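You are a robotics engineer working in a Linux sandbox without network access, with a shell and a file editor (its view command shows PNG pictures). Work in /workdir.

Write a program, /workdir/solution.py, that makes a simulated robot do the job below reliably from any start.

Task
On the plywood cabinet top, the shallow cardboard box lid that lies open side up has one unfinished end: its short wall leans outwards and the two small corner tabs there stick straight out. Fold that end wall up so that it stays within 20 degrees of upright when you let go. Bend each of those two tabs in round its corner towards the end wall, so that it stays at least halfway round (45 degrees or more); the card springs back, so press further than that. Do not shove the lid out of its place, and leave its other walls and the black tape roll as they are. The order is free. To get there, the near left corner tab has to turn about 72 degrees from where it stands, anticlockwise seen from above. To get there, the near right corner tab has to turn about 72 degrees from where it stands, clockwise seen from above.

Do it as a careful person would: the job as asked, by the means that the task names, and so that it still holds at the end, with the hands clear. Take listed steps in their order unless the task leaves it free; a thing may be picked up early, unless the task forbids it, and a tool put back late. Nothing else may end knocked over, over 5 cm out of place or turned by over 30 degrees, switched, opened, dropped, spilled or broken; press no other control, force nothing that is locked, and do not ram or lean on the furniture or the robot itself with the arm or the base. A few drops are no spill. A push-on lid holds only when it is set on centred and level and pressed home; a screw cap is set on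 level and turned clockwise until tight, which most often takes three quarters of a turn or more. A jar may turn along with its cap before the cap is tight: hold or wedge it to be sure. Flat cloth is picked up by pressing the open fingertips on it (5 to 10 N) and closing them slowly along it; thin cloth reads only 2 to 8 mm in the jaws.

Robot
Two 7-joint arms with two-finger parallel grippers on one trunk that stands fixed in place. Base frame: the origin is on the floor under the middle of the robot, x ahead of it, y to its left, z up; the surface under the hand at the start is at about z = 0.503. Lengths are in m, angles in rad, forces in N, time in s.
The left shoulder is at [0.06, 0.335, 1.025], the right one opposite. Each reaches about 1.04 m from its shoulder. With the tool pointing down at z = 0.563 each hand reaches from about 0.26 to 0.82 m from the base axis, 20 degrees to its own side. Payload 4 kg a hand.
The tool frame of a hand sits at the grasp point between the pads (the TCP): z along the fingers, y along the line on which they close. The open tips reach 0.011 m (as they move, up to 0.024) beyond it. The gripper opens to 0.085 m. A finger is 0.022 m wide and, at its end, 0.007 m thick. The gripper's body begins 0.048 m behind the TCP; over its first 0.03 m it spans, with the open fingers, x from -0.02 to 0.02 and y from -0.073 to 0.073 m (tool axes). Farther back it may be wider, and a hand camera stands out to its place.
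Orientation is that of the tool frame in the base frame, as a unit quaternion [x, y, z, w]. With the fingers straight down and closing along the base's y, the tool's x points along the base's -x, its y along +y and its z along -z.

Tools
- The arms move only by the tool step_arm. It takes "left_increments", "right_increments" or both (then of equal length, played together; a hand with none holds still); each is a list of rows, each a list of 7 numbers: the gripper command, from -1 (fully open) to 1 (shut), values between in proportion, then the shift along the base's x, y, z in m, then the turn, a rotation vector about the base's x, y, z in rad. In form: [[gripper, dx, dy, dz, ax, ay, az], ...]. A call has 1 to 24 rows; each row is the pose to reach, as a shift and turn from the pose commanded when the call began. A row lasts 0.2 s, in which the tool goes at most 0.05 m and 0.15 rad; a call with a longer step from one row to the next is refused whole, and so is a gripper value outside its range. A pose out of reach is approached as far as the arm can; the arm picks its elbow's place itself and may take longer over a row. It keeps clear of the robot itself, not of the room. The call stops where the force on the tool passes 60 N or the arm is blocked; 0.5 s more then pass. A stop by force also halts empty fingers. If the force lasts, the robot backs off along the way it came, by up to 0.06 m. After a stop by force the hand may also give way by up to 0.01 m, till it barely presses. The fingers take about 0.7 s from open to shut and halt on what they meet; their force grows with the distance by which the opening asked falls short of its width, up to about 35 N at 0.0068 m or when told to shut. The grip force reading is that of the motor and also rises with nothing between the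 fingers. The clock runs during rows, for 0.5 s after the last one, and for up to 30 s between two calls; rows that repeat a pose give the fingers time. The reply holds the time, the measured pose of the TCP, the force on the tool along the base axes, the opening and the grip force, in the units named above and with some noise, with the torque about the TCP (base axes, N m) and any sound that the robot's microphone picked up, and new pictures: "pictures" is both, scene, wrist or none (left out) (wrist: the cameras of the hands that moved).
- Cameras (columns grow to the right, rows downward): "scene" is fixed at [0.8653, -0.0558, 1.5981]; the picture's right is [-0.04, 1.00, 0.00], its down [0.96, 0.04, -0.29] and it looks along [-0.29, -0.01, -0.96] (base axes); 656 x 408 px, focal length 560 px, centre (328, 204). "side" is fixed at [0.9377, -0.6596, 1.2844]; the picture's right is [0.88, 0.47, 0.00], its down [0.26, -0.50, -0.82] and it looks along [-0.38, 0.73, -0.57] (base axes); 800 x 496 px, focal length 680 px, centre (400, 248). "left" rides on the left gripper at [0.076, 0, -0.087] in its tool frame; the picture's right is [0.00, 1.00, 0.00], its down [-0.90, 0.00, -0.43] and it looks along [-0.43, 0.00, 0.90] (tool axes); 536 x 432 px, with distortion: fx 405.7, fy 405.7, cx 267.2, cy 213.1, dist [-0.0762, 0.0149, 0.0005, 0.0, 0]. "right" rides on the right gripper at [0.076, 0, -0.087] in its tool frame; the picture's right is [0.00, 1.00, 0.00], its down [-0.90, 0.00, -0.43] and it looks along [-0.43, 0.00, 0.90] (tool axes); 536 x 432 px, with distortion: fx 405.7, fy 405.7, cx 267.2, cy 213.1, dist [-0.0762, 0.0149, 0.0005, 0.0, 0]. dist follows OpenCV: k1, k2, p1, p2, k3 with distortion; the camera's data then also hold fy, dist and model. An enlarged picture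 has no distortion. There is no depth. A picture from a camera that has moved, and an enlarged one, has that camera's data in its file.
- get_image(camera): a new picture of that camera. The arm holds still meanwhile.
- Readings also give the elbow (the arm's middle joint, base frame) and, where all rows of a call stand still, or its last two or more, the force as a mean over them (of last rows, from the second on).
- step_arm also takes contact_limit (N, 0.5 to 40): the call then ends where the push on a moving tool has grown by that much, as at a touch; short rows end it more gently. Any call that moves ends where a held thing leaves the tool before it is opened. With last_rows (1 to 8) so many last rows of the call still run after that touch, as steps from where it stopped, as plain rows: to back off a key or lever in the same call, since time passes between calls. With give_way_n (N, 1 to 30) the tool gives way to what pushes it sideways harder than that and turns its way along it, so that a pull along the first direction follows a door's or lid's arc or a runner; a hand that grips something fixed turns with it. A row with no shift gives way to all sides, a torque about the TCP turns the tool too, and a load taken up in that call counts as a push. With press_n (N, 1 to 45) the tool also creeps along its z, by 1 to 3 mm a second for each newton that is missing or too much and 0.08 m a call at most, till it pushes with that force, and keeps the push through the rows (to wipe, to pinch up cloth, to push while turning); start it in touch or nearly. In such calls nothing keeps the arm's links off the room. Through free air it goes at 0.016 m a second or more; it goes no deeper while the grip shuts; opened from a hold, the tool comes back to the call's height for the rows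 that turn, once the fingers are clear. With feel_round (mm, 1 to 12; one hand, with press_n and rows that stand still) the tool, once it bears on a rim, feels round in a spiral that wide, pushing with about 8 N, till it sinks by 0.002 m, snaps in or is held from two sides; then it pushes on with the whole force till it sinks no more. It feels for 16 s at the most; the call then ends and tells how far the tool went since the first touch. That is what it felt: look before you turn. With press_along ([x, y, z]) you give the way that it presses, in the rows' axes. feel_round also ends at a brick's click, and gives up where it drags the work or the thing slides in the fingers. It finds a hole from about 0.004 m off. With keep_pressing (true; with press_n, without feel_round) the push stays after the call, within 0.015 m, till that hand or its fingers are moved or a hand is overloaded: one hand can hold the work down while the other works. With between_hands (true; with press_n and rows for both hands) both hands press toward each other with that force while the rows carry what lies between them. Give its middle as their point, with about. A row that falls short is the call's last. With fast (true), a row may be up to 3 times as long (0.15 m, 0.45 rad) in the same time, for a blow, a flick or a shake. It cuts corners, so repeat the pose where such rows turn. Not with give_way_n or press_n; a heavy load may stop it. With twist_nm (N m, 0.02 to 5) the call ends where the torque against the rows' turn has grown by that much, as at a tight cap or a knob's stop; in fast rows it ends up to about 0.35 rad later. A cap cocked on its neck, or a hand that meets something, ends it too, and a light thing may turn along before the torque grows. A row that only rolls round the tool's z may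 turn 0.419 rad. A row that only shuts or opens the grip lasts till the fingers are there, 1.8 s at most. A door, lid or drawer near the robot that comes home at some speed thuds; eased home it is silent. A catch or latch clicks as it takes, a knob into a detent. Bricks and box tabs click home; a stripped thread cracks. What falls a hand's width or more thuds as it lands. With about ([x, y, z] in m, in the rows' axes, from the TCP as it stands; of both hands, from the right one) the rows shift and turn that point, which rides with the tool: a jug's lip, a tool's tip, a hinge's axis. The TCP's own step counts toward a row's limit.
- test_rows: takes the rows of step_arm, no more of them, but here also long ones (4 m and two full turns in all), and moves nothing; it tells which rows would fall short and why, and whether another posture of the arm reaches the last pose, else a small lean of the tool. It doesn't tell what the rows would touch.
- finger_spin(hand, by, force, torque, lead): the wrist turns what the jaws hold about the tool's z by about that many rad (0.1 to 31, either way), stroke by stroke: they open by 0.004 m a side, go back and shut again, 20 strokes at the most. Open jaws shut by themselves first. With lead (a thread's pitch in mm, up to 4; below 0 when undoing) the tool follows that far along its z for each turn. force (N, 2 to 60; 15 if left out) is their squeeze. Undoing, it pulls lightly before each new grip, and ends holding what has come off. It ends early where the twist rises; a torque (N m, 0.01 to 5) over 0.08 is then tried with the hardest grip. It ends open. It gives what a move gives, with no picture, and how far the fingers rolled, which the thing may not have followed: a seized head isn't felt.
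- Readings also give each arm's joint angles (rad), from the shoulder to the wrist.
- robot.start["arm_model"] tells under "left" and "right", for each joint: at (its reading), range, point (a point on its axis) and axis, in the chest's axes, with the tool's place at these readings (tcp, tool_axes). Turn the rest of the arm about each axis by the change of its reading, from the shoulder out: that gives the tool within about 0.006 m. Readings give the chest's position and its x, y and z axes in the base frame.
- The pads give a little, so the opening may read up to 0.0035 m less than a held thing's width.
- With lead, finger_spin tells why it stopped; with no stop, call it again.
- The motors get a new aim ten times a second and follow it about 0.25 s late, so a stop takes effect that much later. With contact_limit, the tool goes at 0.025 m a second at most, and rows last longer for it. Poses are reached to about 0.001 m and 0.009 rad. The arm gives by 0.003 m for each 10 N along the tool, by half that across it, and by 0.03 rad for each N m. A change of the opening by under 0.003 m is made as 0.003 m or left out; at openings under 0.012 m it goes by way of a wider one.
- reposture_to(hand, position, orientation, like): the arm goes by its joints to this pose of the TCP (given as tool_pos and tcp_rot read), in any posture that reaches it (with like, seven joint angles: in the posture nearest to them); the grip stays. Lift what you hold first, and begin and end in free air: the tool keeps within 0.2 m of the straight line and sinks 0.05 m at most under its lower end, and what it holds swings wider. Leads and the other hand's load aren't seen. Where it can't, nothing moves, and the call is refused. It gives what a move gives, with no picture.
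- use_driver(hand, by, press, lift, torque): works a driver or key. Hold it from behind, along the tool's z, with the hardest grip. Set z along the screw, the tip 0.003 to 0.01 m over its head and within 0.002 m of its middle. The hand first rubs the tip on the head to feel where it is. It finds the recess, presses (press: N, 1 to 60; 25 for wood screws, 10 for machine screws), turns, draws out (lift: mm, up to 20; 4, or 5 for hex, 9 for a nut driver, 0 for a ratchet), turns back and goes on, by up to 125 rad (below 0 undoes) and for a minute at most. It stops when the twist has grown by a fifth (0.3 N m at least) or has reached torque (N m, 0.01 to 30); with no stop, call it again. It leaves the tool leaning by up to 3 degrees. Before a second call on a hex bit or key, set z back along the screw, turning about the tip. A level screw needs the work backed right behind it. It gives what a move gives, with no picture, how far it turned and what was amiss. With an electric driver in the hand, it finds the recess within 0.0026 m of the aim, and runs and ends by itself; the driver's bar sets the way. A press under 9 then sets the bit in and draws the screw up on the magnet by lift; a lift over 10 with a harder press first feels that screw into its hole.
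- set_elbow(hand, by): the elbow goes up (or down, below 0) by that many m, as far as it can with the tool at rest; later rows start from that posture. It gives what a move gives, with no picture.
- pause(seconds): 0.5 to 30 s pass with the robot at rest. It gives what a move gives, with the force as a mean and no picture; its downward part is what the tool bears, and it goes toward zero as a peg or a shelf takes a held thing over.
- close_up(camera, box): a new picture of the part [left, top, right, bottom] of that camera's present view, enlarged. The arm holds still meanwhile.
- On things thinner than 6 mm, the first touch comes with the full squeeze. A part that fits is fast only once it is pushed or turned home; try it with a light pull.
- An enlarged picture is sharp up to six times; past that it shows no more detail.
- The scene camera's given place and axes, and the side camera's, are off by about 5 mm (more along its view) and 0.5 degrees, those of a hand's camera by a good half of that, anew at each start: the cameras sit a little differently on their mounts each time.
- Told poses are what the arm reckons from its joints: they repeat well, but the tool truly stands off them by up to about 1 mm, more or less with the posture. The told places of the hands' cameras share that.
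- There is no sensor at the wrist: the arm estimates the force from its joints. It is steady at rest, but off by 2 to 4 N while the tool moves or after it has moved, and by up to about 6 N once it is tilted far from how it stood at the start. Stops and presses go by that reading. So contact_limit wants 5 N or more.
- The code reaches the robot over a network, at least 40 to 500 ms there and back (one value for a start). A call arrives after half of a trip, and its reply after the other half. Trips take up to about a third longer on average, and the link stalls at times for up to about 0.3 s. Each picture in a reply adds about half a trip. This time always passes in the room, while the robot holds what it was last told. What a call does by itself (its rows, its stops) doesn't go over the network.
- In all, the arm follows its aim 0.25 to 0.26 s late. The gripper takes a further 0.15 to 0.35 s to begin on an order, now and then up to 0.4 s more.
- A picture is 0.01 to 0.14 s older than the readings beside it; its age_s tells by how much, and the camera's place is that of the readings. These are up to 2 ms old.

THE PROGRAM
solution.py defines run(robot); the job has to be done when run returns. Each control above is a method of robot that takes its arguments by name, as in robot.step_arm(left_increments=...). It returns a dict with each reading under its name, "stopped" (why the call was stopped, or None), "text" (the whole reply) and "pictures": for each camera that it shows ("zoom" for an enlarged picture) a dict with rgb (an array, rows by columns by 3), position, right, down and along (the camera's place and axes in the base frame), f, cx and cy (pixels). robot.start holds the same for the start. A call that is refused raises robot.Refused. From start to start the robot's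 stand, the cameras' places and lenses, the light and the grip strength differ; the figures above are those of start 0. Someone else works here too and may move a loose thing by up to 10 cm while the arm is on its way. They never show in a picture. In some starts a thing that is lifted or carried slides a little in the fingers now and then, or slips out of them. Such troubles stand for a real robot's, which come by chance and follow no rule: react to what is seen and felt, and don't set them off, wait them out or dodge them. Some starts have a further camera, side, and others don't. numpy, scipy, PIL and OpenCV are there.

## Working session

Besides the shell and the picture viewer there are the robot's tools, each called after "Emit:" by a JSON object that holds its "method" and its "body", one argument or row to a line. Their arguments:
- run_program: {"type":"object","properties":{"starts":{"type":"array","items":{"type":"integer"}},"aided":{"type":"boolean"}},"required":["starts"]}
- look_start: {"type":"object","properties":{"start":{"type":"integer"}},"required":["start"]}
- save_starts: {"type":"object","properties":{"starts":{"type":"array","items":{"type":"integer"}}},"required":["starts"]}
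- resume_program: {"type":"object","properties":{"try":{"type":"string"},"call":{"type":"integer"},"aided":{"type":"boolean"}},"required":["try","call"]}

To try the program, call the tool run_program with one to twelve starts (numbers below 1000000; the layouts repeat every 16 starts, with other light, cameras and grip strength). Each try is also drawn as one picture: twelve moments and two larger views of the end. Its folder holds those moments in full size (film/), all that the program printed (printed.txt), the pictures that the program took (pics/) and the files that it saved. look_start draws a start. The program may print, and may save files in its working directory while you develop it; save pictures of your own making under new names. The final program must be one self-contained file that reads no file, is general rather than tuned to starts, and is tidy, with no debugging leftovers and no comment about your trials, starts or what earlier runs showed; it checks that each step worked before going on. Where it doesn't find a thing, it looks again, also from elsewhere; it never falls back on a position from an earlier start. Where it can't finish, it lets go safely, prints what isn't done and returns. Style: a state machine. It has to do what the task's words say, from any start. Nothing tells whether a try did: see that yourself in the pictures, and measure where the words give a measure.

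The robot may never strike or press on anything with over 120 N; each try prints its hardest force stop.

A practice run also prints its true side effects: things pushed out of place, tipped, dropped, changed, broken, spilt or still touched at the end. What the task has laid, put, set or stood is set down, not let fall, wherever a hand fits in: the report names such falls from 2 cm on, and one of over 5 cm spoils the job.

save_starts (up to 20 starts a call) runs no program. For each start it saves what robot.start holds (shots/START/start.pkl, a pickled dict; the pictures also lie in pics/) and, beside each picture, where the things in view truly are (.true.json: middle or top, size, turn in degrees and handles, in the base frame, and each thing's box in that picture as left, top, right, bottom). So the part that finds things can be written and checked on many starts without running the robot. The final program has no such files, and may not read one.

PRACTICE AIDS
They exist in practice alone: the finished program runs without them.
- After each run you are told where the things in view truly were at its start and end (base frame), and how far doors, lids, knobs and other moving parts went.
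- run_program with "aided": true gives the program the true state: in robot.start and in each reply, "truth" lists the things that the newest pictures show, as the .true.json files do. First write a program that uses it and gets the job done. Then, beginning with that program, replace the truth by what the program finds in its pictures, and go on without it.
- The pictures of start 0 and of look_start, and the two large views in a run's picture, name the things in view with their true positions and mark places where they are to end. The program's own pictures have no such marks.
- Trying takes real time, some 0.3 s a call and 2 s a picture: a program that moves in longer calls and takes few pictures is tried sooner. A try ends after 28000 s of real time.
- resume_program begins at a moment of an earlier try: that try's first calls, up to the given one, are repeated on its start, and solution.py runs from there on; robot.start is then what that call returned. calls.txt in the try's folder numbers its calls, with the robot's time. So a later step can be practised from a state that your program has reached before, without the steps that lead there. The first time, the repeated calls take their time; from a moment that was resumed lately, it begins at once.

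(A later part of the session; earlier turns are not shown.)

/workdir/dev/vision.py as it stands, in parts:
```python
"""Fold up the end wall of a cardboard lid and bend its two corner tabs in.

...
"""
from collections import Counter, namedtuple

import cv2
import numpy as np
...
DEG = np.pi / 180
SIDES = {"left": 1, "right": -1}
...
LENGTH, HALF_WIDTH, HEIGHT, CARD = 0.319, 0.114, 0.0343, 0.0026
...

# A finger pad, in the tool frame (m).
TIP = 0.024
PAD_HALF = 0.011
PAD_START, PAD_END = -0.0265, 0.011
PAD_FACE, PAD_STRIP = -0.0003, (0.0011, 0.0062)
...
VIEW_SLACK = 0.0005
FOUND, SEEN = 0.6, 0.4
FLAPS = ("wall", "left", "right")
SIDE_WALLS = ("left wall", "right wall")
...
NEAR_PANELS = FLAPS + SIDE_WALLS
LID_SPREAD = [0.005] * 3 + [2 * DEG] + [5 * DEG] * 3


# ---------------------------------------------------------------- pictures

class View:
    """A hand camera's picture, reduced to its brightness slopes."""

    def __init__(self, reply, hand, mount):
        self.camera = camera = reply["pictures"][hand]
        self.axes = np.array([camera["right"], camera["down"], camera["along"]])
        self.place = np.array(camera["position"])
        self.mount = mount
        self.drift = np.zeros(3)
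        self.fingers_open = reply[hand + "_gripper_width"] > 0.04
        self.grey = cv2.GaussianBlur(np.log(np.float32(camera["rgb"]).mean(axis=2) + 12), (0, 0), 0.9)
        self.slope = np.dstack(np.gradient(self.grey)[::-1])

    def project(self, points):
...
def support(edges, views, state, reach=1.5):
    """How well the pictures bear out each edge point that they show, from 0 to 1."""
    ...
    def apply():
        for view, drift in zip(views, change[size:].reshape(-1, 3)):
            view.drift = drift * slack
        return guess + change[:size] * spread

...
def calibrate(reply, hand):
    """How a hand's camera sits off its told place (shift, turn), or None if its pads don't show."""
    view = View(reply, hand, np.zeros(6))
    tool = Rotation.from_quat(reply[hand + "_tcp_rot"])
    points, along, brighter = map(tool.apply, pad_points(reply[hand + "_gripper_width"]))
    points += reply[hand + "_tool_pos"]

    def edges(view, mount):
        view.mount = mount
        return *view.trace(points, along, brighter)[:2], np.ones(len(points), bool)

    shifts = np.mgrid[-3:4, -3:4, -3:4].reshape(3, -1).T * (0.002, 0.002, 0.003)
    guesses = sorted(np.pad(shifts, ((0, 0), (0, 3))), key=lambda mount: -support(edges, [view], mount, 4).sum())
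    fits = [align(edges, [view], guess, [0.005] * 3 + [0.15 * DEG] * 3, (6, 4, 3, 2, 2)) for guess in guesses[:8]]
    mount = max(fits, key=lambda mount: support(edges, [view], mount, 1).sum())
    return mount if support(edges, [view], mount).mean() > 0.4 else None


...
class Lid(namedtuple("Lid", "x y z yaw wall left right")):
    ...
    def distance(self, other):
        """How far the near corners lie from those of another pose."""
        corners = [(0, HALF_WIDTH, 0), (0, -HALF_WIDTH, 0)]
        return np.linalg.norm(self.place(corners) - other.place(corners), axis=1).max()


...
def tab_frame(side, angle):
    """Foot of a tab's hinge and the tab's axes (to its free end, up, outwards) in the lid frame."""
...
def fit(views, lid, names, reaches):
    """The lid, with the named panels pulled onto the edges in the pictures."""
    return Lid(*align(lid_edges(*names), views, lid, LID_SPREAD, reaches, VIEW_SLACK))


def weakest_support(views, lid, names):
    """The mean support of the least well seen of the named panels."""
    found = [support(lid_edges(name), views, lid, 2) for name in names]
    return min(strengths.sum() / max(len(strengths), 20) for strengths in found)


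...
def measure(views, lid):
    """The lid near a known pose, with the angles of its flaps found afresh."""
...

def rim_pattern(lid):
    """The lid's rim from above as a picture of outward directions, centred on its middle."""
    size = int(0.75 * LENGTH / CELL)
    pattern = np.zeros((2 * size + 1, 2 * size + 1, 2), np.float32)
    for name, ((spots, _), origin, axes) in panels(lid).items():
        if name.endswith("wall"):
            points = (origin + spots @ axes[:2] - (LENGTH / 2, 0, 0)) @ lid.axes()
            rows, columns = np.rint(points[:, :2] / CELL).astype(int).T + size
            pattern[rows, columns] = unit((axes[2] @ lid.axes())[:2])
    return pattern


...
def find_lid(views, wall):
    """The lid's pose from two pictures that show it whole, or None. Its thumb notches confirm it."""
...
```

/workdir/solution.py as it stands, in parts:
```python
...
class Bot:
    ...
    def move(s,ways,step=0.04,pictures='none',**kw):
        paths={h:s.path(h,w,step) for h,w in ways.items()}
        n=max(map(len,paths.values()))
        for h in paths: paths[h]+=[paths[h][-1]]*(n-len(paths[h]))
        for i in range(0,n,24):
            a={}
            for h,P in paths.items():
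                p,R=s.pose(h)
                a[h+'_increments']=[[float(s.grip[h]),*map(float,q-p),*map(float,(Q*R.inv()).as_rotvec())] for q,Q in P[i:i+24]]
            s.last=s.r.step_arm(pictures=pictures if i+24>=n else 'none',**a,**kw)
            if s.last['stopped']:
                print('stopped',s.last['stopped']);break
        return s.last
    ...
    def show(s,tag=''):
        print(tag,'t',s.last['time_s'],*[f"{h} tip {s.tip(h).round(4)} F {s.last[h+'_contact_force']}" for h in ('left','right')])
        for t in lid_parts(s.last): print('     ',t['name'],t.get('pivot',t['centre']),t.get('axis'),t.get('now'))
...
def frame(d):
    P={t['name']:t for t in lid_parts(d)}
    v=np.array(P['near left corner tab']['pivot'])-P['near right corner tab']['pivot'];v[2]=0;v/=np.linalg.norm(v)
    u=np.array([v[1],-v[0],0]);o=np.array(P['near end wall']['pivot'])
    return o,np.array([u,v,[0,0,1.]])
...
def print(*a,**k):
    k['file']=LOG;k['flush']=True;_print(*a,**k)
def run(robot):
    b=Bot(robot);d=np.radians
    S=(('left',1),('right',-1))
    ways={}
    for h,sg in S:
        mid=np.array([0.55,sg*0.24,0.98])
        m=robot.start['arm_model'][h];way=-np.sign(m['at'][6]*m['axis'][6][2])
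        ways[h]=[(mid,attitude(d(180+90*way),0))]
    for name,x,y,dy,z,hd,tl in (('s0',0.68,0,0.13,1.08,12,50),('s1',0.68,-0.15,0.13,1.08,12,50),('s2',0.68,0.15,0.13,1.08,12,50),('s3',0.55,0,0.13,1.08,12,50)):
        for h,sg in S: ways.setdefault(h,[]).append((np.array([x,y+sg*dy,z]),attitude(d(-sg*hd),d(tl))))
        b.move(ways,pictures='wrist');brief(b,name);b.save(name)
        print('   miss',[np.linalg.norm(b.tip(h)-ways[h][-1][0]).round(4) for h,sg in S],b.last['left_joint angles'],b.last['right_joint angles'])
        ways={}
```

View /workdir/dev/t.png

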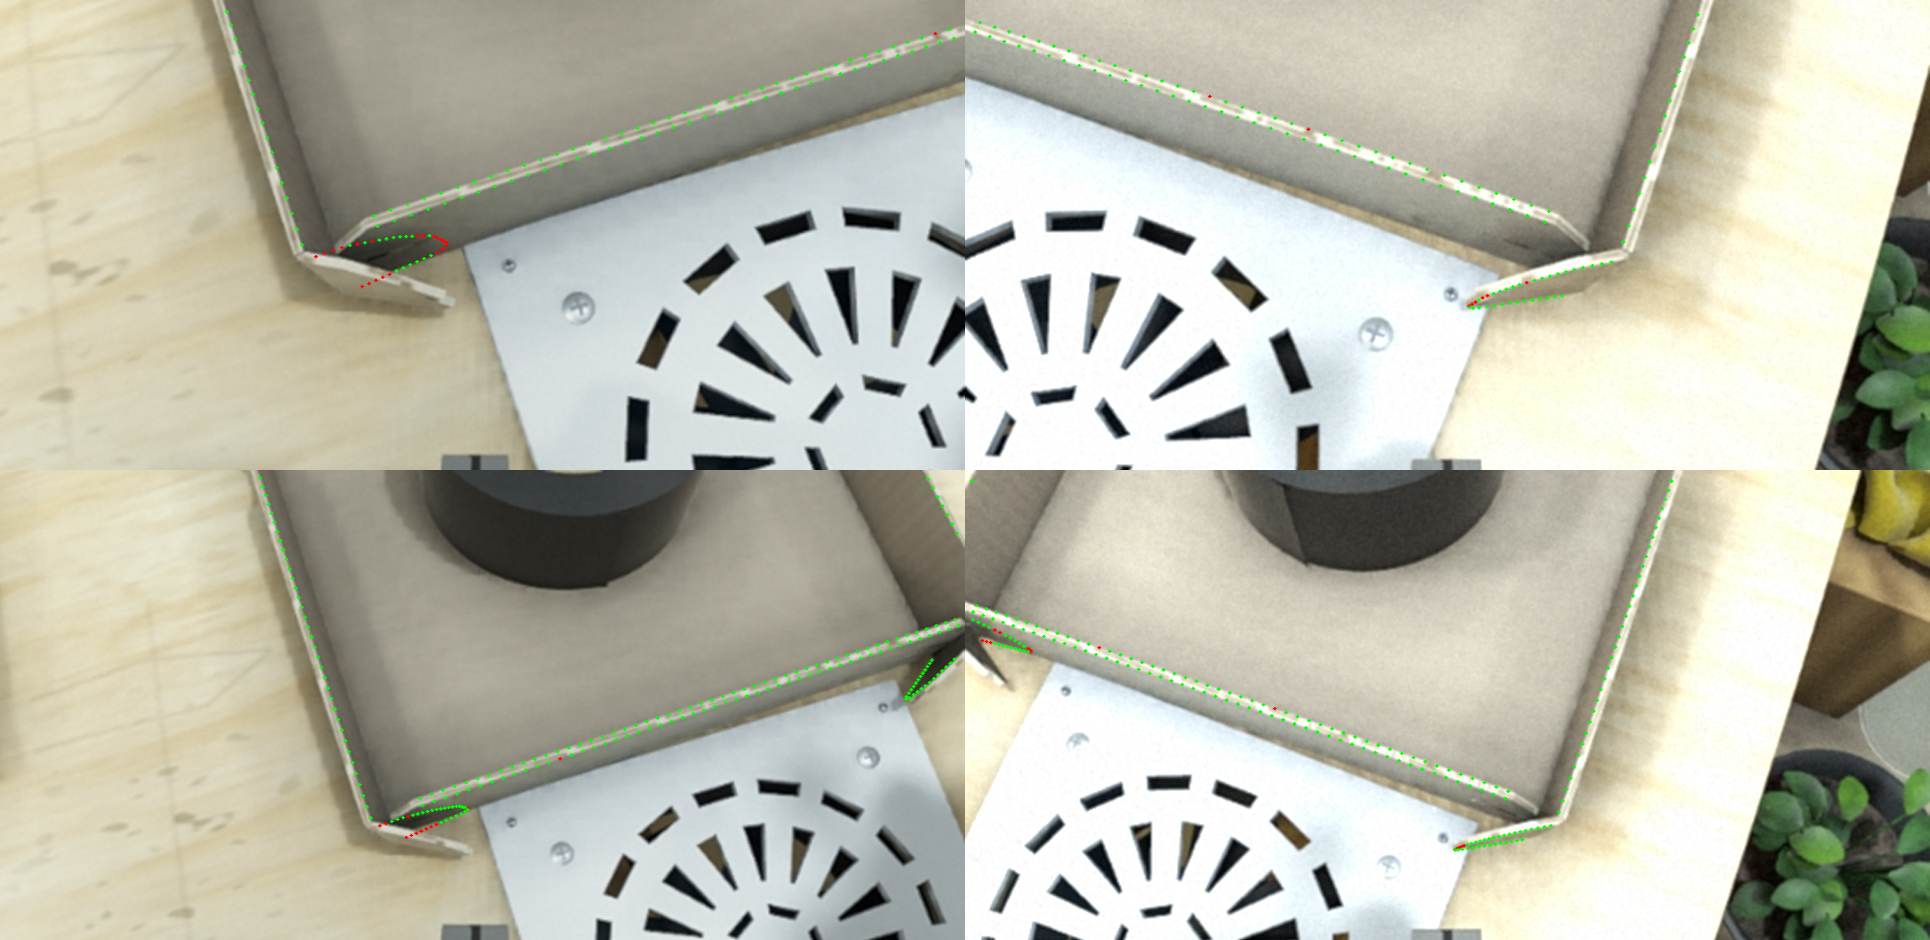

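View /workdir/dev/t2.png

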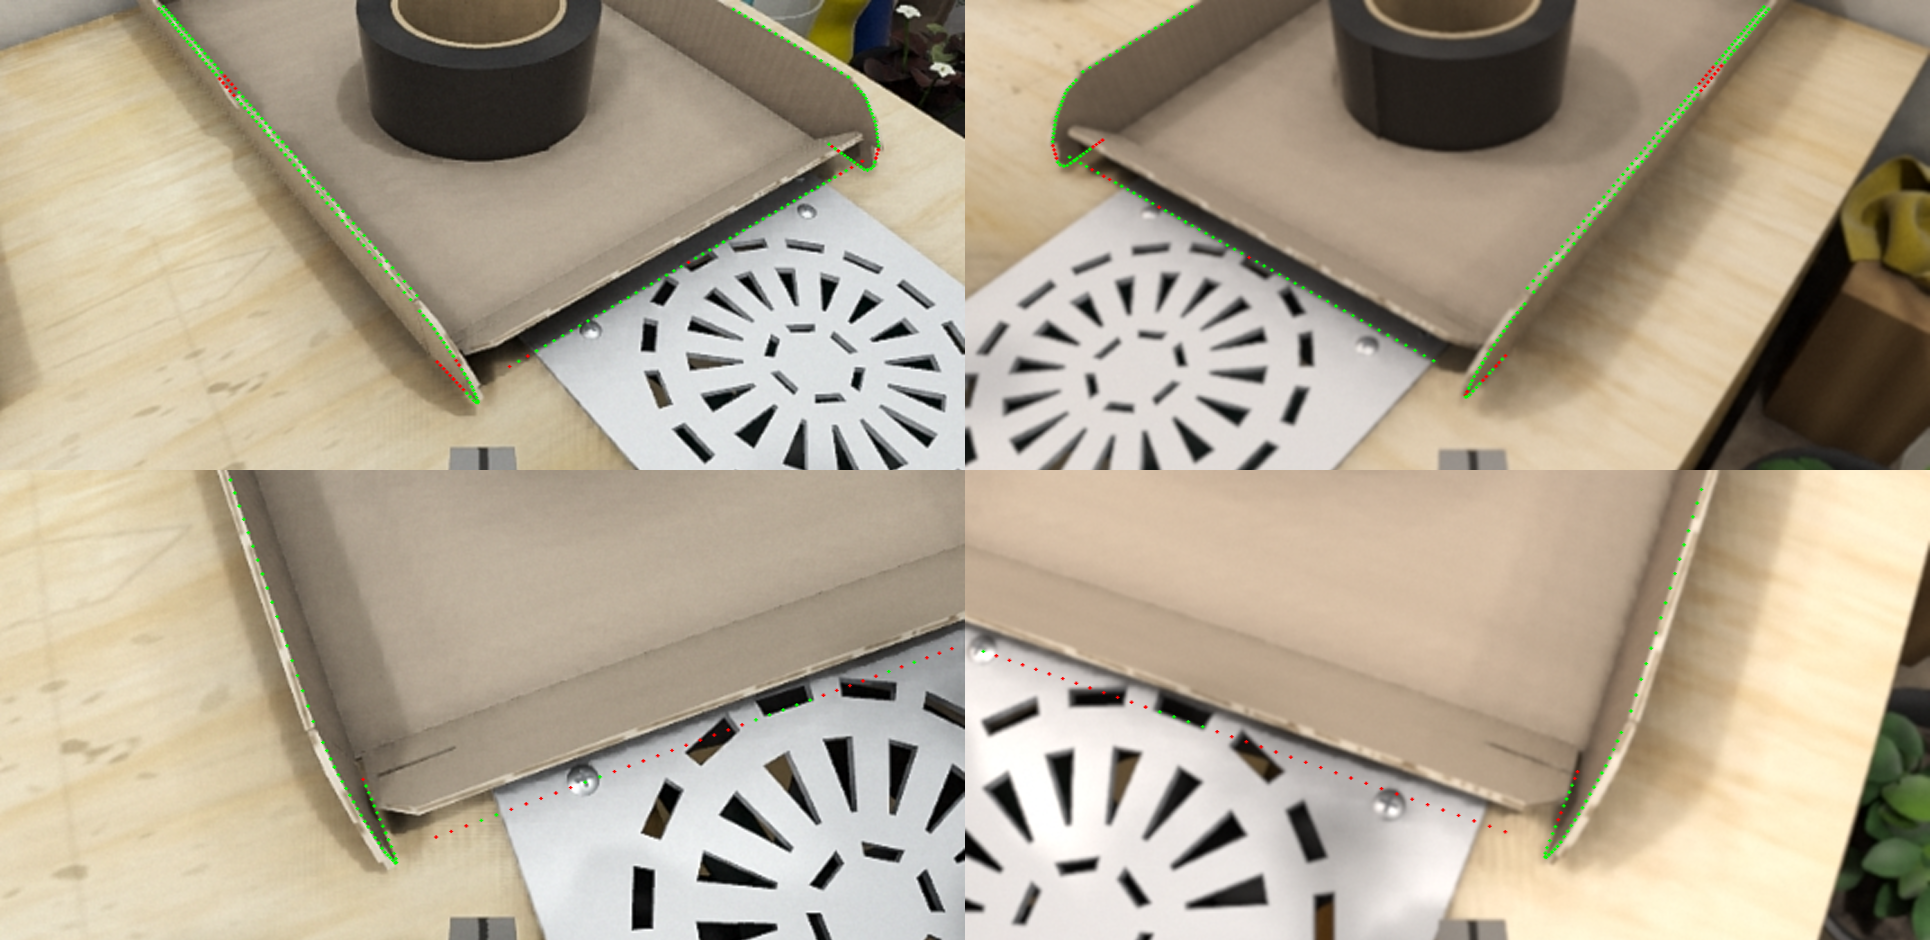

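```bash
cd /workdir && python - <<'E'
s=open('dev/vision.py').read()
s=s.replace("from collections import Counter, namedtuple\n","from collections import Counter, namedtuple\nfrom enum import Enum\n")
s=s.replace('''# A finger pad, in the tool frame (m).
TIP = 0.024
PAD_HALF = 0.011
''','''# The fingers, in the tool frame (m). The nose is the upper front edge of the shut pair.
NOSE = (0.011, 0, 0.024)
FINGER_THICKNESS = 0.007
PAD_HALF = 0.011
''')
s=s.replace('''+ [5 * DEG] * 3

''','''+ [5 * DEG] * 3

# Stances: the left hand's nose (the right one's is mirrored), toe-in and tilt from upright.
ROLL_PLACE = (0.55, 0.24, 0.98)
SURVEY_STANCE = ((0.66, 0.13, 1.09), 20 * DEG, 48 * DEG)
SURVEY_SHIFTS = [(0, 0, 0), (0, -0.15, 0), (0, 0.15, 0), (-0.12, 0, 0)]
OBLIQUE_STANCE = ((-0.095, 0.157, 0.11), 35 * DEG, 60 * DEG)
CLOSE_STANCE = ((-0.056, 0.097, 0.062), 20 * DEG, 35 * DEG)
ASIDE_STANCE = ((-0.056, 0.185, 0.076), 20 * DEG, 35 * DEG)
PUSH_ATTITUDE = (15 * DEG, 35 * DEG)

# Folding. What is accepted leaves a margin to what the task asks.
WALL_TOLERANCE, TAB_LEAST = 14 * DEG, 52 * DEG
WALL_PRESS, TAB_PRESS, PRESS_FURTHER = 100 * DEG, 90 * DEG, 5 * DEG
RUN_UP, HOVER = 0.018, 0.042
FAST, SLOW, CREEP = 0.04, 0.005, 0.003

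''',1)
s=s.replace('''"""How a hand's camera sits off its told place (shift, turn), or None if its pads don't show."""''','''"""How well a camera sees its open pads, and how it sits off its told place (shift, turn)."""''')
s=s.replace("return mount if support(edges, [view], mount).mean() > 0.4 else None","return support(edges, [view], mount).mean(), mount")
open('dev/vision.py','w').write(s)
E
cat > dev/motion.py <<'E'


# ---------------------------------------------------------------- moving

class Blocked(Exception):
    """A move ended before its goal."""


def pose(nose, heading, tilt):
    """The TCP and orientation that put the nose at a point, with the camera on top."""
    turn = Rotation.from_euler("xyz", [np.pi, -tilt, heading])
    return np.asarray(nose) - turn.apply(NOSE), turn


def pose_at(lid, hand, nose, toe_in, tilt):
    """A hand's pose from a stance in the lid frame."""
    side = SIDES[hand]
    return pose(lid.place(np.multiply(nose, (1, side, 1))), lid.yaw - side * toe_in, tilt)


def survey_pose(hand, shift):
    nose, toe_in, tilt = SURVEY_STANCE
    side = SIDES[hand]
    return pose(np.multiply(nose, (1, side, 1)) + shift, -side * toe_in, tilt)


def wall_stroke(angle, goal):
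    """The nose's ways in (from under the leaning wall, round its crease) and out."""
    radius, off_middle, lowest = 0.026, 0.018, 0.016
    arc = [np.array([-radius * np.cos(turn) - CARD / 2, off_middle, max(radius * np.sin(turn), lowest)])
           for turn in np.linspace(angle, goal, 5)]
    return [arc[0] - (RUN_UP, 0, 0), *arc], [arc[-1] - (RUN_UP + 0.007, 0, 0)]


def tab_stroke(angle, goal):
    """The nose's ways in (round the corner) and out (easing the tab back, lest it whip open)."""
    radius, height = 0.018, 0.02

    def beside(turn, gap=0.0):
        foot, axes = tab_frame(1, turn)
        touch = CARD / 2 + FINGER_THICKNESS * abs(np.cos(turn + PUSH_ATTITUDE[0]))
        return foot + (radius, height, touch + gap) @ axes

    return ([beside(angle, RUN_UP), *map(beside, np.linspace(angle, goal, 8))],
            [*map(beside, np.linspace(goal, 50 * DEG, 8)[1:]), beside(45 * DEG, 0.01)])


class Hands:
    """Both arms, moved along lists of poses."""

    def __init__(self, robot):
        self.robot = robot
        self.reply = robot.start
        self.shut = False

    def pose(self, hand):
        return np.array(self.reply[hand + "_tool_pos"]), Rotation.from_quat(self.reply[hand + "_tcp_rot"])

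    def path(self, hand, route, stride):
        """The route cut into steps that fit one row each."""
        steps = [self.pose(hand)]
        for goal, goal_turn in route:
            place, turn = steps[-1]
            shift, spin = goal - place, (goal_turn * turn.inv()).as_rotvec()
            count = int(max(np.linalg.norm(shift) / stride, np.linalg.norm(spin) / 0.14)) + 1
            steps += [(place + share * shift, Rotation.from_rotvec(share * spin) * turn)
                      for share in np.arange(1, count + 1) / count]
        return steps[1:]

    def rows(self, hand, steps):
        place, turn = self.pose(hand)
        return [np.r_[1 if self.shut else -1, goal - place, (goal_turn * turn.inv()).as_rotvec()].tolist()
                for goal, goal_turn in steps]

    def move(self, routes, stride=FAST, look=False):
        """Follow each hand's route. Slow moves, made near the lid, end at any firm touch."""
        paths = {hand: self.path(hand, route, stride) for hand, route in routes.items()}
        settling = 2 if look else 0
        length = max(map(len, paths.values())) + settling
        guard = {"contact_limit": 12} if stride < FAST else {}
        for path in paths.values():
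            path += path[-1:] * (length - len(path))
        for first in range(0, length, 24):
            rows = {hand + "_increments": self.rows(hand, path[first:first + 24]) for hand, path in paths.items()}
            pictures = "wrist" if look and first + 24 >= length else "none"
            self.reply = self.robot.step_arm(**rows, **guard, pictures=pictures)
            if self.reply["stopped"]:
                raise Blocked(self.reply["stopped"])
        for hand, path in paths.items():
            if np.linalg.norm(self.pose(hand)[0] - path[-1][0]) > 0.005:
                raise Blocked(f"the {hand} hand fell short")
        return self.reply


# ---------------------------------------------------------------- the job

State = Enum("State", "READY SURVEY INSPECT APPROACH PRESS BACK_OFF WITHDRAW DONE")
MOST_VISITS = {State.READY: 2, State.SURVEY: 8, State.BACK_OFF: 5}
MOST_PRESSES = 4


class Job:
    """The state machine. Each state is the method of its name, and returns the next state."""

    def __init__(self, robot):
        self.robot = robot
        self.hands = Hands(robot)
        self.mounts = {}
        self.mount_scores = dict.fromkeys(SIDES, CALIBRATED)
        self.lid = None
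        self.angles = {}
        self.flap = self.hand = self.way_in = self.way_out = None
        self.visits, self.presses = Counter(), Counter()

    def run(self):
        state = State.READY
        while state is not State.DONE:
            if self.visits[state] == MOST_VISITS.get(state):
                state = State.WITHDRAW
            self.visits[state] += 1
            try:
                state = getattr(self, state.name.lower())()
            except (Blocked, self.robot.Refused) as trouble:
                print(f"{state.name} was cut short: {trouble}")
                state = State.DONE if state is State.WITHDRAW else State.BACK_OFF
        self.report()

    def ready(self):
        """Roll the cameras to the top, each wrist the way it has room, and calibrate them."""
        routes = {}
        for hand, side in SIDES.items():
            arm = self.robot.start["arm_model"][hand]
            halfway = np.sign(arm["at"][6] * arm["axis"][6][2]) * 90 * DEG
            routes[hand] = [pose(np.multiply(ROLL_PLACE, (1, side, 1)), halfway, 0),
                            survey_pose(hand, (-0.08, 0.1, 0))]
        self.look(routes)
        return State.SURVEY

    def survey(self):
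        """Find the lid from high up, from another place each time."""
        shift = SURVEY_SHIFTS[(self.visits[State.SURVEY] - 1) % len(SURVEY_SHIFTS)]
        self.hands.shut = False
        views = self.look({hand: [survey_pose(hand, shift)] for hand in SIDES})
        self.lid = find_lid(views, self.angles.get("wall", 45 * DEG)) if len(views) == 2 else None
        return State.INSPECT if self.lid else State.SURVEY

    def inspect(self):
        """Measure the unfinished end from close by, and choose the next flap."""
        self.hands.shut = True
        views = []
        for stance in (OBLIQUE_STANCE, CLOSE_STANCE):
            views += self.look({hand: [pose_at(self.lid, hand, *stance)] for hand in SIDES})
        lid = measure(views, self.lid)
        if weakest_support(views, lid, NEAR_PANELS) < SEEN:
            return State.SURVEY
        self.lid = lid
        self.angles = {flap: getattr(lid, flap) for flap in FLAPS}
        for self.flap in FLAPS:
            if not self.is_done(self.flap) and self.presses[self.flap] < MOST_PRESSES:
                return State.APPROACH
        return State.WITHDRAW

    def approach(self):
        """Bring a hand down beside the flap, making sure that the lid still lies as measured."""
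        further = self.presses[self.flap] * PRESS_FURTHER
        if self.flap == "wall":
            self.hand = "left" if self.lid.y > 0 else "right"
            self.way_in, self.way_out = wall_stroke(self.angles["wall"], WALL_PRESS + further)
        else:
            self.hand = self.flap
            self.way_in, self.way_out = tab_stroke(self.angles[self.flap], TAB_PRESS + further)
        aside = {hand: [pose_at(self.lid, hand, *ASIDE_STANCE)] for hand in SIDES if hand != self.hand}
        for height, stride in ((HOVER, FAST), (0, SLOW)):
            views = self.look({**aside, **self.route([self.way_in[0] + (0, 0, height)])}, stride)
            if not lies_still(views, self.lid):
                return State.BACK_OFF
        return State.PRESS

    def press(self):
        """Push the flap round its crease, let it go gently and lift the hand."""
        self.presses[self.flap] += 1
        del self.angles[self.flap]
        self.hands.move(self.route(self.way_in[1:]), CREEP)
        self.hands.move(self.route(self.way_out), CREEP)
        self.hands.move(self.route([self.way_out[-1] + (-RUN_UP, 0, HOVER)]))
        return State.INSPECT

    def back_off(self):
        """Draw both hands back along their fingers, then begin afresh."""
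        poses = {hand: self.hands.pose(hand) for hand in SIDES}
        self.hands.move({hand: [(place - turn.apply((0, 0, 0.07)), turn)] for hand, (place, turn) in poses.items()})
        return State.SURVEY if self.visits[State.SURVEY] else State.READY

    def withdraw(self):
        """Take both hands well clear and open them."""
        self.hands.move({hand: [survey_pose(hand, (-0.1, side * 0.07, -0.05))] for hand, side in SIDES.items()})
        return State.DONE

    def route(self, points):
        return {self.hand: [pose_at(self.lid, self.hand, nose, *PUSH_ATTITUDE) for nose in points]}

    def look(self, routes, stride=FAST):
        """Move, then take the calibrated cameras' views. Open fingers may improve the calibration."""
        reply = self.hands.move(routes, stride, look=True)
        if not self.hands.shut:
            for hand in SIDES:
                score, mount = calibrate(reply, hand)
                if score > self.mount_scores[hand]:
                    self.mount_scores[hand], self.mounts[hand] = score, mount
        return [View(reply, hand, mount) for hand, mount in self.mounts.items()]

    def is_done(self, flap):
        if flap == "wall":
            return abs(self.angles[flap] - 90 * DEG) <= WALL_TOLERANCE
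        return self.angles[flap] >= TAB_LEAST

    def report(self):
        for flap in FLAPS:
            name = "end wall" if flap == "wall" else flap + " tab"
            if flap not in self.angles:
                print(f"NOT DONE or not confirmed: the {name} could not be measured.")
            else:
                verdict = "Done" if self.is_done(flap) else "NOT DONE"
                print(f"{verdict}: the {name} stands at {self.angles[flap] / DEG:.0f} degrees.")


def run(robot):
    Job(robot).run()
E
python - <<'E'
s=open('/workdir/dev/vision.py').read()
s=s.replace("FOUND, SEEN = 0.6, 0.4","CALIBRATED, FOUND, SEEN = 0.55, 0.6, 0.4")
s=s.replace('''def rim_pattern(lid):''','''def lies_still(views, lid):
    """Whether the walls still show where they were measured."""
    now = fit(views, lid, ("wall",) + SIDE_WALLS, (10, 6, 4, 2))
    seen = min(weakest_support(views, now, ["wall"]), max(weakest_support(views, now, [name]) for name in SIDE_WALLS))
    return seen > SEEN and now.distance(lid) < 0.005


def rim_pattern(lid):''')
open('/workdir/dev/vision.py','w').write(s)
E
cat > dev/spy.py <<'E'


# ======== dev harness: logs every call, saves replies that have pictures
import pickle, time
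LOG=open('log.txt','a')
def log(*a): print(*a,file=LOG,flush=True)
np.set_printoptions(precision=1,suppress=True,linewidth=150)
def _truth(d):
    try:
        T=d['truth']
        w=[t for t in T if t['name']=='near end wall' and t['centre'][1]<0.17 and 0.6<t['centre'][0]<0.88][0];o=np.array(w['pivot'])
        P={t['name']:t for t in T if abs((np.array(t['centre'])-o)@w['axis'])<0.14 and abs(t['centre'][2]-o[2])<0.04}
        return (o*1e3,[P.get(k,{}).get('now') for k in ('near end wall','near left corner tab','near right corner tab','left side wall','right side wall')])
    except Exception as e: return None
_N=[0];_S=['']
_move=Hands.move
def move(self,routes,stride=FAST,look=False):
    try: return _move(self,routes,stride,look)
    finally:
        r=self.reply;name=''
        if look: name=f'{_N[0]:02d}_{_S[0]}';pickle.dump(r,open(name+'.pkl','wb'));_N[0]+=1
        log('   move',r['time_s'],name,_truth(r) if look else '',r['left_contact_force'],r['right_contact_force'],*[l for l in r['text'].split('\n') if 'heard' in l])
Hands.move=move
def _wrap(n):
    f=getattr(Job,n)
    def g(self):
        _S[0]=n;t=time.process_time();s=f(self)
        log(n,'->',s.name,self.flap,None if not self.lid else np.r_[np.array(self.lid[:3])*1e3,np.array(self.lid[3:])/DEG],[round(float(v),2) for v in self.mount_scores.values()],f'cpu {time.process_time()-t:.1f}')
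        pickle.dump(self.mounts,open('mounts.pkl','wb'))
        return s
    setattr(Job,n,g)
for _s in State:
    if _s.name!='DONE': _wrap(_s.name.lower())
E
cat > dev/e5.py <<'E'
# partial strokes, to collect pictures at in-between angles
_r=np.random.default_rng(int(time.time()*1e3)%100000)
lies_still=lambda v,l:True
def run(robot):
    global WALL_PRESS,TAB_PRESS,PRESS_FURTHER
    PRESS_FURTHER=0
    j=Job(robot);j.ready();j.survey();j.inspect();lid=j.lid
    for flap,goal in (('wall',_r.uniform(62,80)),('wall',100),('left',_r.uniform(42,55)),('right',_r.uniform(42,55)),('left',_r.uniform(60,78)),('right',_r.uniform(60,78)),('left',90),('right',90),('left',99),('right',99)):
        WALL_PRESS=TAB_PRESS=goal*DEG
        if flap!='right': T=dict(zip(FLAPS,_truth(j.hands.reply)[1]))
        j.flap=flap;j.lid=lid;j.angles={flap:(T[flap] or 0)*DEG};log('GOAL',flap,goal)
        j.approach();j.press()
        if flap!='left': j.inspect()
    j.withdraw()
E
cat dev/vision.py dev/motion.py dev/spy.py dev/e5.py > solution.py; python -c "
import ast;ast.parse(open('solution.py').read())"
```

```text
(no output)
```

Emit:
{"method": "run_program", "body": {
  "starts": [2,7],
  "aided": true
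}}

```text
start 2: the program ran to its end; ended at 175 s after 68 calls; force stops 0; side effects: none; picture: runs/007_start2/film.png
truly, at the start (base frame, m): near end wall middle [0.754, -0.122, 0.728], turned to 42.1 degrees (shut 90.0, open 0.0); near left corner tab middle [0.754, -0.007, 0.731], turned to 3.0 degrees (shut 92.0, open 0.0); near right corner tab middle [0.749, -0.238, 0.731], turned to 3.0 degrees (shut 92.0, open 0.0); left side wall middle [0.57, 0.364, 0.724], turned to -8.5 degrees (shut 90.0, open 0.0); left side wall middle [0.57, 0.36, 0.717], turned to -0.0 degrees (shut 90.0, open 0.0); left side wall middle [0.572, 0.363, 0.719], turned to -0.0 degrees (shut 90.0, open 0.0); left side wall middle [0.567, 0.363, 0.715], turned to -0.0 degrees (shut 90.0, open 0.0); near left corner tab middle [0.404, 0.365, 0.724], turned to 0.0 degrees (shut 92.0, open 0.0); near left corner tab middle [0.405, 0.363, 0.719], turned to -0.0 degrees (shut 92.0, open 0.0); wooden turn catch middle [0.362, 0.093, 0.634], turned to -0.0 degrees (shut 0.0, open 90.0); far left corner tab middle [0.733, 0.368, 0.733], turned to -46.0 degrees (shut 92.0, open 0.0); far left corner tab middle [0.736, 0.361, 0.717], turned to -0.0 degrees (shut 92.0, open 0.0); potted seedling middle [0.601, -0.405, 0.59], turned -93.0 degrees; far left corner tab middle [0.738, 0.367, 0.719], turned to -0.0 degrees (shut 92.0, open 0.0); vent fan rotor middle [0.678, -0.125, 0.658], turned to 0.0 degrees (shut 0.0, open 360.0); green flowerpot middle [0.547, -0.566, 0.56], turned -93.0 degrees
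truly, at the end (base frame, m): near end wall middle [0.768, -0.122, 0.732], turned to 89.4 degrees (shut 90.0, open 0.0); near left corner tab middle [0.767, -0.019, 0.732], turned to 86.5 degrees (shut 92.0, open 0.0); near right corner tab middle [0.762, -0.225, 0.732], turned to 89.1 degrees (shut 92.0, open 0.0); left side wall middle [0.57, 0.364, 0.724], turned to -8.5 degrees (shut 90.0, open 0.0); left side wall middle [0.572, 0.363, 0.719], turned to -0.0 degrees (shut 90.0, open 0.0); left side wall middle [0.57, 0.36, 0.717], turned to -0.0 degrees (shut 90.0, open 0.0); near left corner tab middle [0.404, 0.365, 0.724], turned to 0.0 degrees (shut 92.0, open 0.0); near left corner tab middle [0.405, 0.363, 0.719], turned to -0.0 degrees (shut 92.0, open 0.0); far left corner tab middle [0.733, 0.368, 0.733], turned to -46.0 degrees (shut 92.0, open 0.0); far left corner tab middle [0.736, 0.361, 0.717], turned to -0.0 degrees (shut 92.0, open 0.0); far left corner tab middle [0.738, 0.367, 0.719], turned to -0.0 degrees (shut 92.0, open 0.0); vent fan rotor middle [0.678, -0.125, 0.658], turned to 0.0 degrees (shut 0.0, open 360.0); flat tray blank middle [0.57, 0.492, 0.721], turned 90.0 degrees
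truly, parts that move: near end wall turns from 90 (shut) to 0 (open) degrees: 42.1 at the start, 42.1 to 89.4 on the way, 89.4 at the end; near left corner tab turns from 92 (shut) to 0 (open) degrees: 3 at the start, 3 to 3 on the way, 3 at the end; near right corner tab turns from 92 (shut) to 0 (open) degrees: 3 at the start, 3 to 89.1 on the way, 89.1 at the end; left side wall turns from 90 (shut) to 0 (open) degrees: -8.5 at the start, -8.5 to -8.5 on the way, -8.5 at the end; left side wall turns from 90 (shut) to 0 (open) degrees: -0 at the start, -0 to -0 on the way, -0 at the end; left side wall turns from 90 (shut) to 0 (open) degrees: -0 at the start, -0 to -0 on the way, -0 at the end; left side wall turns from 90 (shut) to 0 (open) degrees: -0 at the start, -0 to -0 on the way, -0 at the end; near left corner tab turns from 92 (shut) to 0 (open) degrees: 0 at the start, 0 to 0 on the way, 0 at the end

start 7: the program ran to its end; ended at 179 s after 68 calls; force stops 0; side effects: none; picture: runs/007_start7/film.png
truly, at the start (base frame, m): near end wall middle [0.76, -0.075, 0.742], turned to 42.1 degrees (shut 90.0, open 0.0); near left corner tab middle [0.763, 0.04, 0.746], turned to 3.0 degrees (shut 92.0, open 0.0); near right corner tab middle [0.752, -0.19, 0.746], turned to 3.0 degrees (shut 92.0, open 0.0); left side wall middle [0.587, 0.415, 0.738], turned to -8.5 degrees (shut 90.0, open 0.0); left side wall middle [0.586, 0.411, 0.731], turned to -0.0 degrees (shut 90.0, open 0.0); left side wall middle [0.588, 0.414, 0.733], turned to -0.0 degrees (shut 90.0, open 0.0); near left corner tab middle [0.421, 0.42, 0.738], turned to 0.0 degrees (shut 92.0, open 0.0); near left corner tab middle [0.422, 0.418, 0.733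], turned to -0.0 degrees (shut 92.0, open 0.0); left side wall middle [0.583, 0.415, 0.729], turned to -0.0 degrees (shut 90.0, open 0.0); near left corner tab middle [0.42, 0.418, 0.731], turned to -0.0 degrees (shut 92.0, open 0.0); wooden turn catch middle [0.373, 0.149, 0.649], turned to -0.0 degrees (shut 0.0, open 90.0); far left corner tab middle [0.749, 0.415, 0.747], turned to -46.0 degrees (shut 92.0, open 0.0); vent fan rotor middle [0.684, -0.076, 0.673], turned to 0.0 degrees (shut 0.0, open 360.0); far left corner tab middle [0.753, 0.408, 0.731], turned to -0.0 degrees (shut 92.0, open 0.0); far left corner tab middle [0.755, 0.415, 0.733], turned to -0.0 degrees (shut 92.0, open 0.0); flat tray blank middle [0.589, 0.543, 0.735], turned 89.0 degrees
truly, at the end (base frame, m): near end wall middle [0.773, -0.076, 0.747], turned to 88.7 degrees (shut 90.0, open 0.0); near left corner tab middle [0.775, 0.027, 0.746], turned to 86.2 degrees (shut 92.0, open 0.0); near right corner tab middle [0.76, -0.18, 0.746], turned to 59.7 degrees (shut 92.0, open 0.0); left side wall middle [0.587, 0.415, 0.738], turned to -8.5 degrees (shut 90.0, open 0.0); left side wall middle [0.586, 0.411, 0.731], turned to -0.0 degrees (shut 90.0, open 0.0); left side wall middle [0.588, 0.414, 0.733], turned to -0.0 degrees (shut 90.0, open 0.0); far left corner tab middle [0.749, 0.415, 0.747], turned to -46.0 degrees (shut 92.0, open 0.0); vent fan rotor middle [0.684, -0.076, 0.673], turned to 0.0 degrees (shut 0.0, open 360.0); far left corner tab middle [0.753, 0.408, 0.731], turned to -0.0 degrees (shut 92.0, open 0.0); far left corner tab middle [0.755, 0.415, 0.733], turned to -0.0 degrees (shut 92.0, open 0.0); wooden turn catch middle [0.373, 0.149, 0.649], turned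 to -0.0 degrees (shut 0.0, open 90.0); near left corner tab middle [0.868, 0.181, 0.746], turned to 89.2 degrees (shut 92.0, open 0.0)
truly, parts that move: near end wall turns from 90 (shut) to 0 (open) degrees: 42.1 at the start, 42.1 to 88.7 on the way, 88.7 at the end; near left corner tab turns from 92 (shut) to 0 (open) degrees: 3 at the start, 3 to 3 on the way, 3 at the end; near right corner tab turns from 92 (shut) to 0 (open) degrees: 3 at the start, 3 to 59.7 on the way, 59.7 at the end; left side wall turns from 90 (shut) to 0 (open) degrees: -8.5 at the start, -8.5 to -8.5 on the way, -8.5 at the end; left side wall turns from 90 (shut) to 0 (open) degrees: -0 at the start, -0 to -0 on the way, -0 at the end; left side wall turns from 90 (shut) to 0 (open) degrees: -0 at the start, -0 to -0 on the way, -0 at the end; near left corner tab turns from 92 (shut) to 0 (open) degrees: 0 at the start, 0 to 0 on the way, 0 at the end; near left corner tab turns from 92 (shut) to 0 (open) degrees: -0 at the start, -0 to -0 on the way, -0 at the end
```

```bash
cd /workdir && for s in 2 7; do grep -E "GOAL|^inspect|^survey|_inspect|heard" runs/007_start$s/log.txt | grep -v "^   move.*[02468]_inspect" | sed -E 's/\) \[.*\] \[[-0-9., ]*\]/)/; s/array//' | cut -c1-150; done; head -30 runs/007_start2/log.txt | cut -c1-170
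```

```text
survey -> INSPECT None [ 769.9 -121.9  715.7   -1.2   45.     0.     0. ] [0.98, 0.92] cpu 4.5
   move 22.1 03_inspect (([ 767., -123.,  716.]), [42.1, 3.0, 3.0, 82.4, 82.4])
inspect -> APPROACH wall [ 767.3 -122.5  716.    -1.4   42.2    2.9    3. ] [0.98, 0.92] cpu 1.1
GOAL wall 69.97378105243125
   move 39.0 07_inspect (([ 767., -123.,  715.]), [71.6, 3.0, 3.0, 82.4, 82.4])
inspect -> WITHDRAW right [ 758.1 -122.2  715.3   -1.3   86.    97.1  102.5] [0.98, 0.92] cpu 1.1
GOAL wall 100
   move 47.9   [-0.2, 2.1, 1.2] [-2.6, 0.0, 0.8] heard: thud
   move 50.3   [-0.2, 2.1, 1.0] [-2.0, 1.1, -0.4] heard: thud
   move 55.5 11_inspect (([ 767., -123.,  715.]), [89.4, 3.0, 3.0, 82.4, 82.4])
inspect -> APPROACH left [ 767.6 -122.3  715.1   -1.3   89.5    2.5    2.8] [0.98, 0.92] cpu 1.3
GOAL left 48.14741480634619
GOAL right 48.878857111233735
   move 83.9 17_inspect (([ 767., -123.,  715.]), [88.9, 46.7, 47.7, 82.4, 82.4])
inspect -> APPROACH left [ 767.9 -122.3  715.1   -1.4   88.9   46.7   47.8] [0.98, 0.92] cpu 1.0
GOAL left 70.84939003646035
GOAL right 64.0121334992223
   move 112.6 23_inspect (([ 768., -123.,  715.]), [88.7, 59.4, 59.8, 82.4, 82.4])
inspect -> WITHDRAW right [ 767.8 -122.4  715.1   -1.3   88.7   59.4   59.9] [0.98, 0.92] cpu 1.2
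GOAL left 90
GOAL right 90
   move 141.3 29_inspect (([ 768., -123.,  715.]), [88.4, 58.9, 60.0, 82.4, 82.4])
inspect -> WITHDRAW right [ 767.8 -122.4  715.1   -1.3   88.3   59.    60.1] [0.98, 0.92] cpu 1.1
GOAL left 99
GOAL right 99
   move 170.9 35_inspect (([ 768., -122.,  715.]), [89.4, 86.5, 89.1, 82.4, 82.4])
inspect -> WITHDRAW right [ 768.  -122.   715.1   -1.4   89.2   86.    81.5] [0.98, 0.92] cpu 1.3
survey -> INSPECT None [774.7 -75.8 726.9  -2.7  45.    0.    0. ] [0.88, 0.92] cpu 4.5
   move 22.0 03_inspect (([773., -76., 730.]), [42.1, 3.0, 3.0, 82.4, 82.4])
inspect -> APPROACH wall [772.6 -75.5 729.2  -2.8  42.5   2.7   2.9] [0.88, 0.92] cpu 1.1
GOAL wall 79.2813723182345
   move 40.2 07_inspect (([773., -76., 729.]), [78.3, 3.0, 3.0, 82.4, 82.4])
inspect -> APPROACH left [772.8 -75.7 728.2  -2.7  78.9   2.7   2.9] [0.88, 0.92] cpu 1.1
GOAL wall 100
   move 48.5   [-1.3, -2.0, -0.4] [-2.3, -1.0, -0.5] heard: thud
   move 50.9   [-1.4, -2.0, -0.4] [-1.4, -2.1, 0.4] heard: thud
   move 56.6 11_inspect (([773., -76., 729.]), [89.4, 3.0, 3.0, 82.4, 82.4])
inspect -> APPROACH left [772.8 -75.6 728.2  -2.7  90.1   2.6   3. ] [0.88, 0.92] cpu 1.1
GOAL left 46.494206111537565
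GOAL right 52.82769316705021
   move 85.9 17_inspect (([773., -76., 729.]), [88.9, 45.8, 48.5, 82.4, 82.4])
inspect -> APPROACH left [773.1 -75.9 728.2  -2.7  89.1  45.8  48.8] [0.88, 0.92] cpu 1.1
GOAL left 75.78322360958143
GOAL right 62.27468156902314
   move 115.1 23_inspect (([773., -76., 729.]), [88.7, 59.8, 59.5, 82.4, 82.4])
inspect -> WITHDRAW right [773.4 -75.8 728.2  -2.7  88.8  59.7  59.7] [0.88, 0.92] cpu 1.2
GOAL left 90
GOAL right 90
   move 144.2 29_inspect (([774., -76., 729.]), [88.3, 58.9, 59.0, 82.4, 82.4])
inspect -> WITHDRAW right [773.4 -75.8 728.1  -2.7  88.5  58.8  59.3] [0.88, 0.92] cpu 1.2
GOAL left 99
GOAL right 99
   move 174.6 35_inspect (([774., -76., 729.]), [88.7, 86.2, 59.7, 82.4, 82.4])
inspect -> WITHDRAW right [773.5 -75.7 728.3  -2.7  88.8  82.5  59.9] [0.88, 0.92] cpu 1.1
   move 6.9 00_ready (array([ 767., -123.,  716.]), [42.1, 3.0, 3.0, None, None]) [1.2, 3.0, 0.1] [-2.0, 1.2, -1.0]
ready -> SURVEY None None [0.98, 0.92] cpu 0.3
   move 9.4 01_survey (array([ 767., -123.,  716.]), [42.1, 3.0, 3.0, None, None]) [0.7, 3.0, 1.3] [-0.8, 0.9, 0.7]
survey -> INSPECT None [ 769.9 -121.9  715.7   -1.2   45.     0.     0. ] [0.98, 0.92] cpu 4.5
   move 19.8 02_inspect (array([ 767., -123.,  716.]), [42.1, 3.0, 3.0, 82.4, 82.4]) [-0.4, 4.6, 2.3] [-1.5, 1.4, 0.4]
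   move 22.1 03_inspect (array([ 767., -123.,  716.]), [42.1, 3.0, 3.0, 82.4, 82.4]) [-0.2, 1.9, 0.3] [-1.2, 0.9, 0.6]
inspect -> APPROACH wall [ 767.3 -122.5  716.    -1.4   42.2    2.9    3. ] [0.98, 0.92] cpu 1.1
GOAL wall 69.97378105243125
   move 24.8 04_approach (array([ 767., -123.,  716.]), [42.1, 3.0, 3.0, 82.4, 82.4]) [0.1, 1.8, 0.9] [-0.8, 0.4, -0.3]
   move 27.6 05_approach (array([ 767., -123.,  716.]), [42.1, 3.0, 3.0, 82.4, 82.4]) [0.5, 2.0, 1.5] [-1.4, 1.2, 0.2]
approach -> PRESS wall [ 767.3 -122.5  716.    -1.4   42.2    2.9    3. ] [0.98, 0.92] cpu 0.1
   move 31.2   [0.5, 2.1, 1.5] [-2.0, 1.1, -1.1]
   move 33.6   [0.6, 2.1, 1.6] [-1.7, -0.2, 0.1]
   move 34.8   [1.0, 2.4, 0.8] [-1.7, 0.2, -0.8]
press -> INSPECT wall [ 767.3 -122.5  716.    -1.4   42.2    2.9    3. ] [0.98, 0.92] cpu 0.0
   move 36.9 06_inspect (array([ 767., -123.,  715.]), [71.6, 3.0, 3.0, 82.4, 82.4]) [0.3, 4.7, 1.3] [-2.3, 1.7, -0.3]
   move 39.0 07_inspect (array([ 767., -123.,  715.]), [71.6, 3.0, 3.0, 82.4, 82.4]) [1.7, 2.3, 0.5] [-1.5, 1.0, -0.3]
inspect -> WITHDRAW right [ 758.1 -122.2  715.3   -1.3   86.    97.1  102.5] [0.98, 0.92] cpu 1.1
GOAL wall 100
   move 41.6 08_approach (array([ 767., -123.,  715.]), [71.6, 3.0, 3.0, 82.4, 82.4]) [-0.3, 2.1, 1.2] [-1.2, 1.9, -0.2]
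   move 44.5 09_approach (array([ 767., -123.,  715.]), [71.6, 3.0, 3.0, 82.4, 82.4]) [-0.2, 2.1, 1.2] [-1.9, 1.0, 0.0]
approach -> PRESS wall [ 767.3 -122.5  716.    -1.4   42.2    2.9    3. ] [0.98, 0.92] cpu 0.1
   move 47.9   [-0.2, 2.1, 1.2] [-2.6, 0.0, 0.8] heard: thud
   move 50.3   [-0.2, 2.1, 1.0] [-2.0, 1.1, -0.4] heard: thud
   move 51.4   [0.5, 2.0, 1.1] [-0.7, 1.2, 0.5]
press -> INSPECT wall [ 767.3 -122.5  716.    -1.4   42.2    2.9    3. ] [0.98, 0.92] cpu 0.0
   move 53.5 10_inspect (array([ 767., -123.,  715.]), [89.4, 3.0, 3.0, 82.4, 82.4]) [0.1, 4.0, 1.0] [-2.0, 1.0, -0.2]
   move 55.5 11_inspect (array([ 767., -123.,  715.]), [89.4, 3.0, 3.0, 82.4, 82.4]) [0.4, 3.5, 0.6] [-2.2, 1.0, -0.9]
inspect -> APPROACH left [ 767.6 -122.3  715.1   -1.3   89.5    2.5    2.8] [0.98, 0.92] cpu 1.3
GOAL left 48.14741480634619
```

```bash
cd /workdir
python - <<'E'
s=open('dev/vision.py').read()
s=s.replace("100 * DEG, 90 * DEG, 5 * DEG","97 * DEG, 80 * DEG, 6 * DEG").replace("0.04, 0.005, 0.003","0.04, 0.005, 0.0015")
open('dev/vision.py','w').write(s)
s=open('dev/e5.py').read()
a=s.index("(('wall'");b=s.index(":\n        WALL_PRESS=")
s=s[:a]+"(('wall',_r.uniform(52,70)),('wall',97),('left',_r.uniform(12,30)),('right',_r.uniform(12,30)),('left',_r.uniform(33,46)),('right',_r.uniform(33,46)),('left',80),('right',80),('left',101),('right',101))"+s[b:]
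open('dev/e5.py','w').write(s)
E
cat dev/vision.py dev/motion.py dev/spy.py dev/e5.py > solution.py
```

```text
(no output)
```

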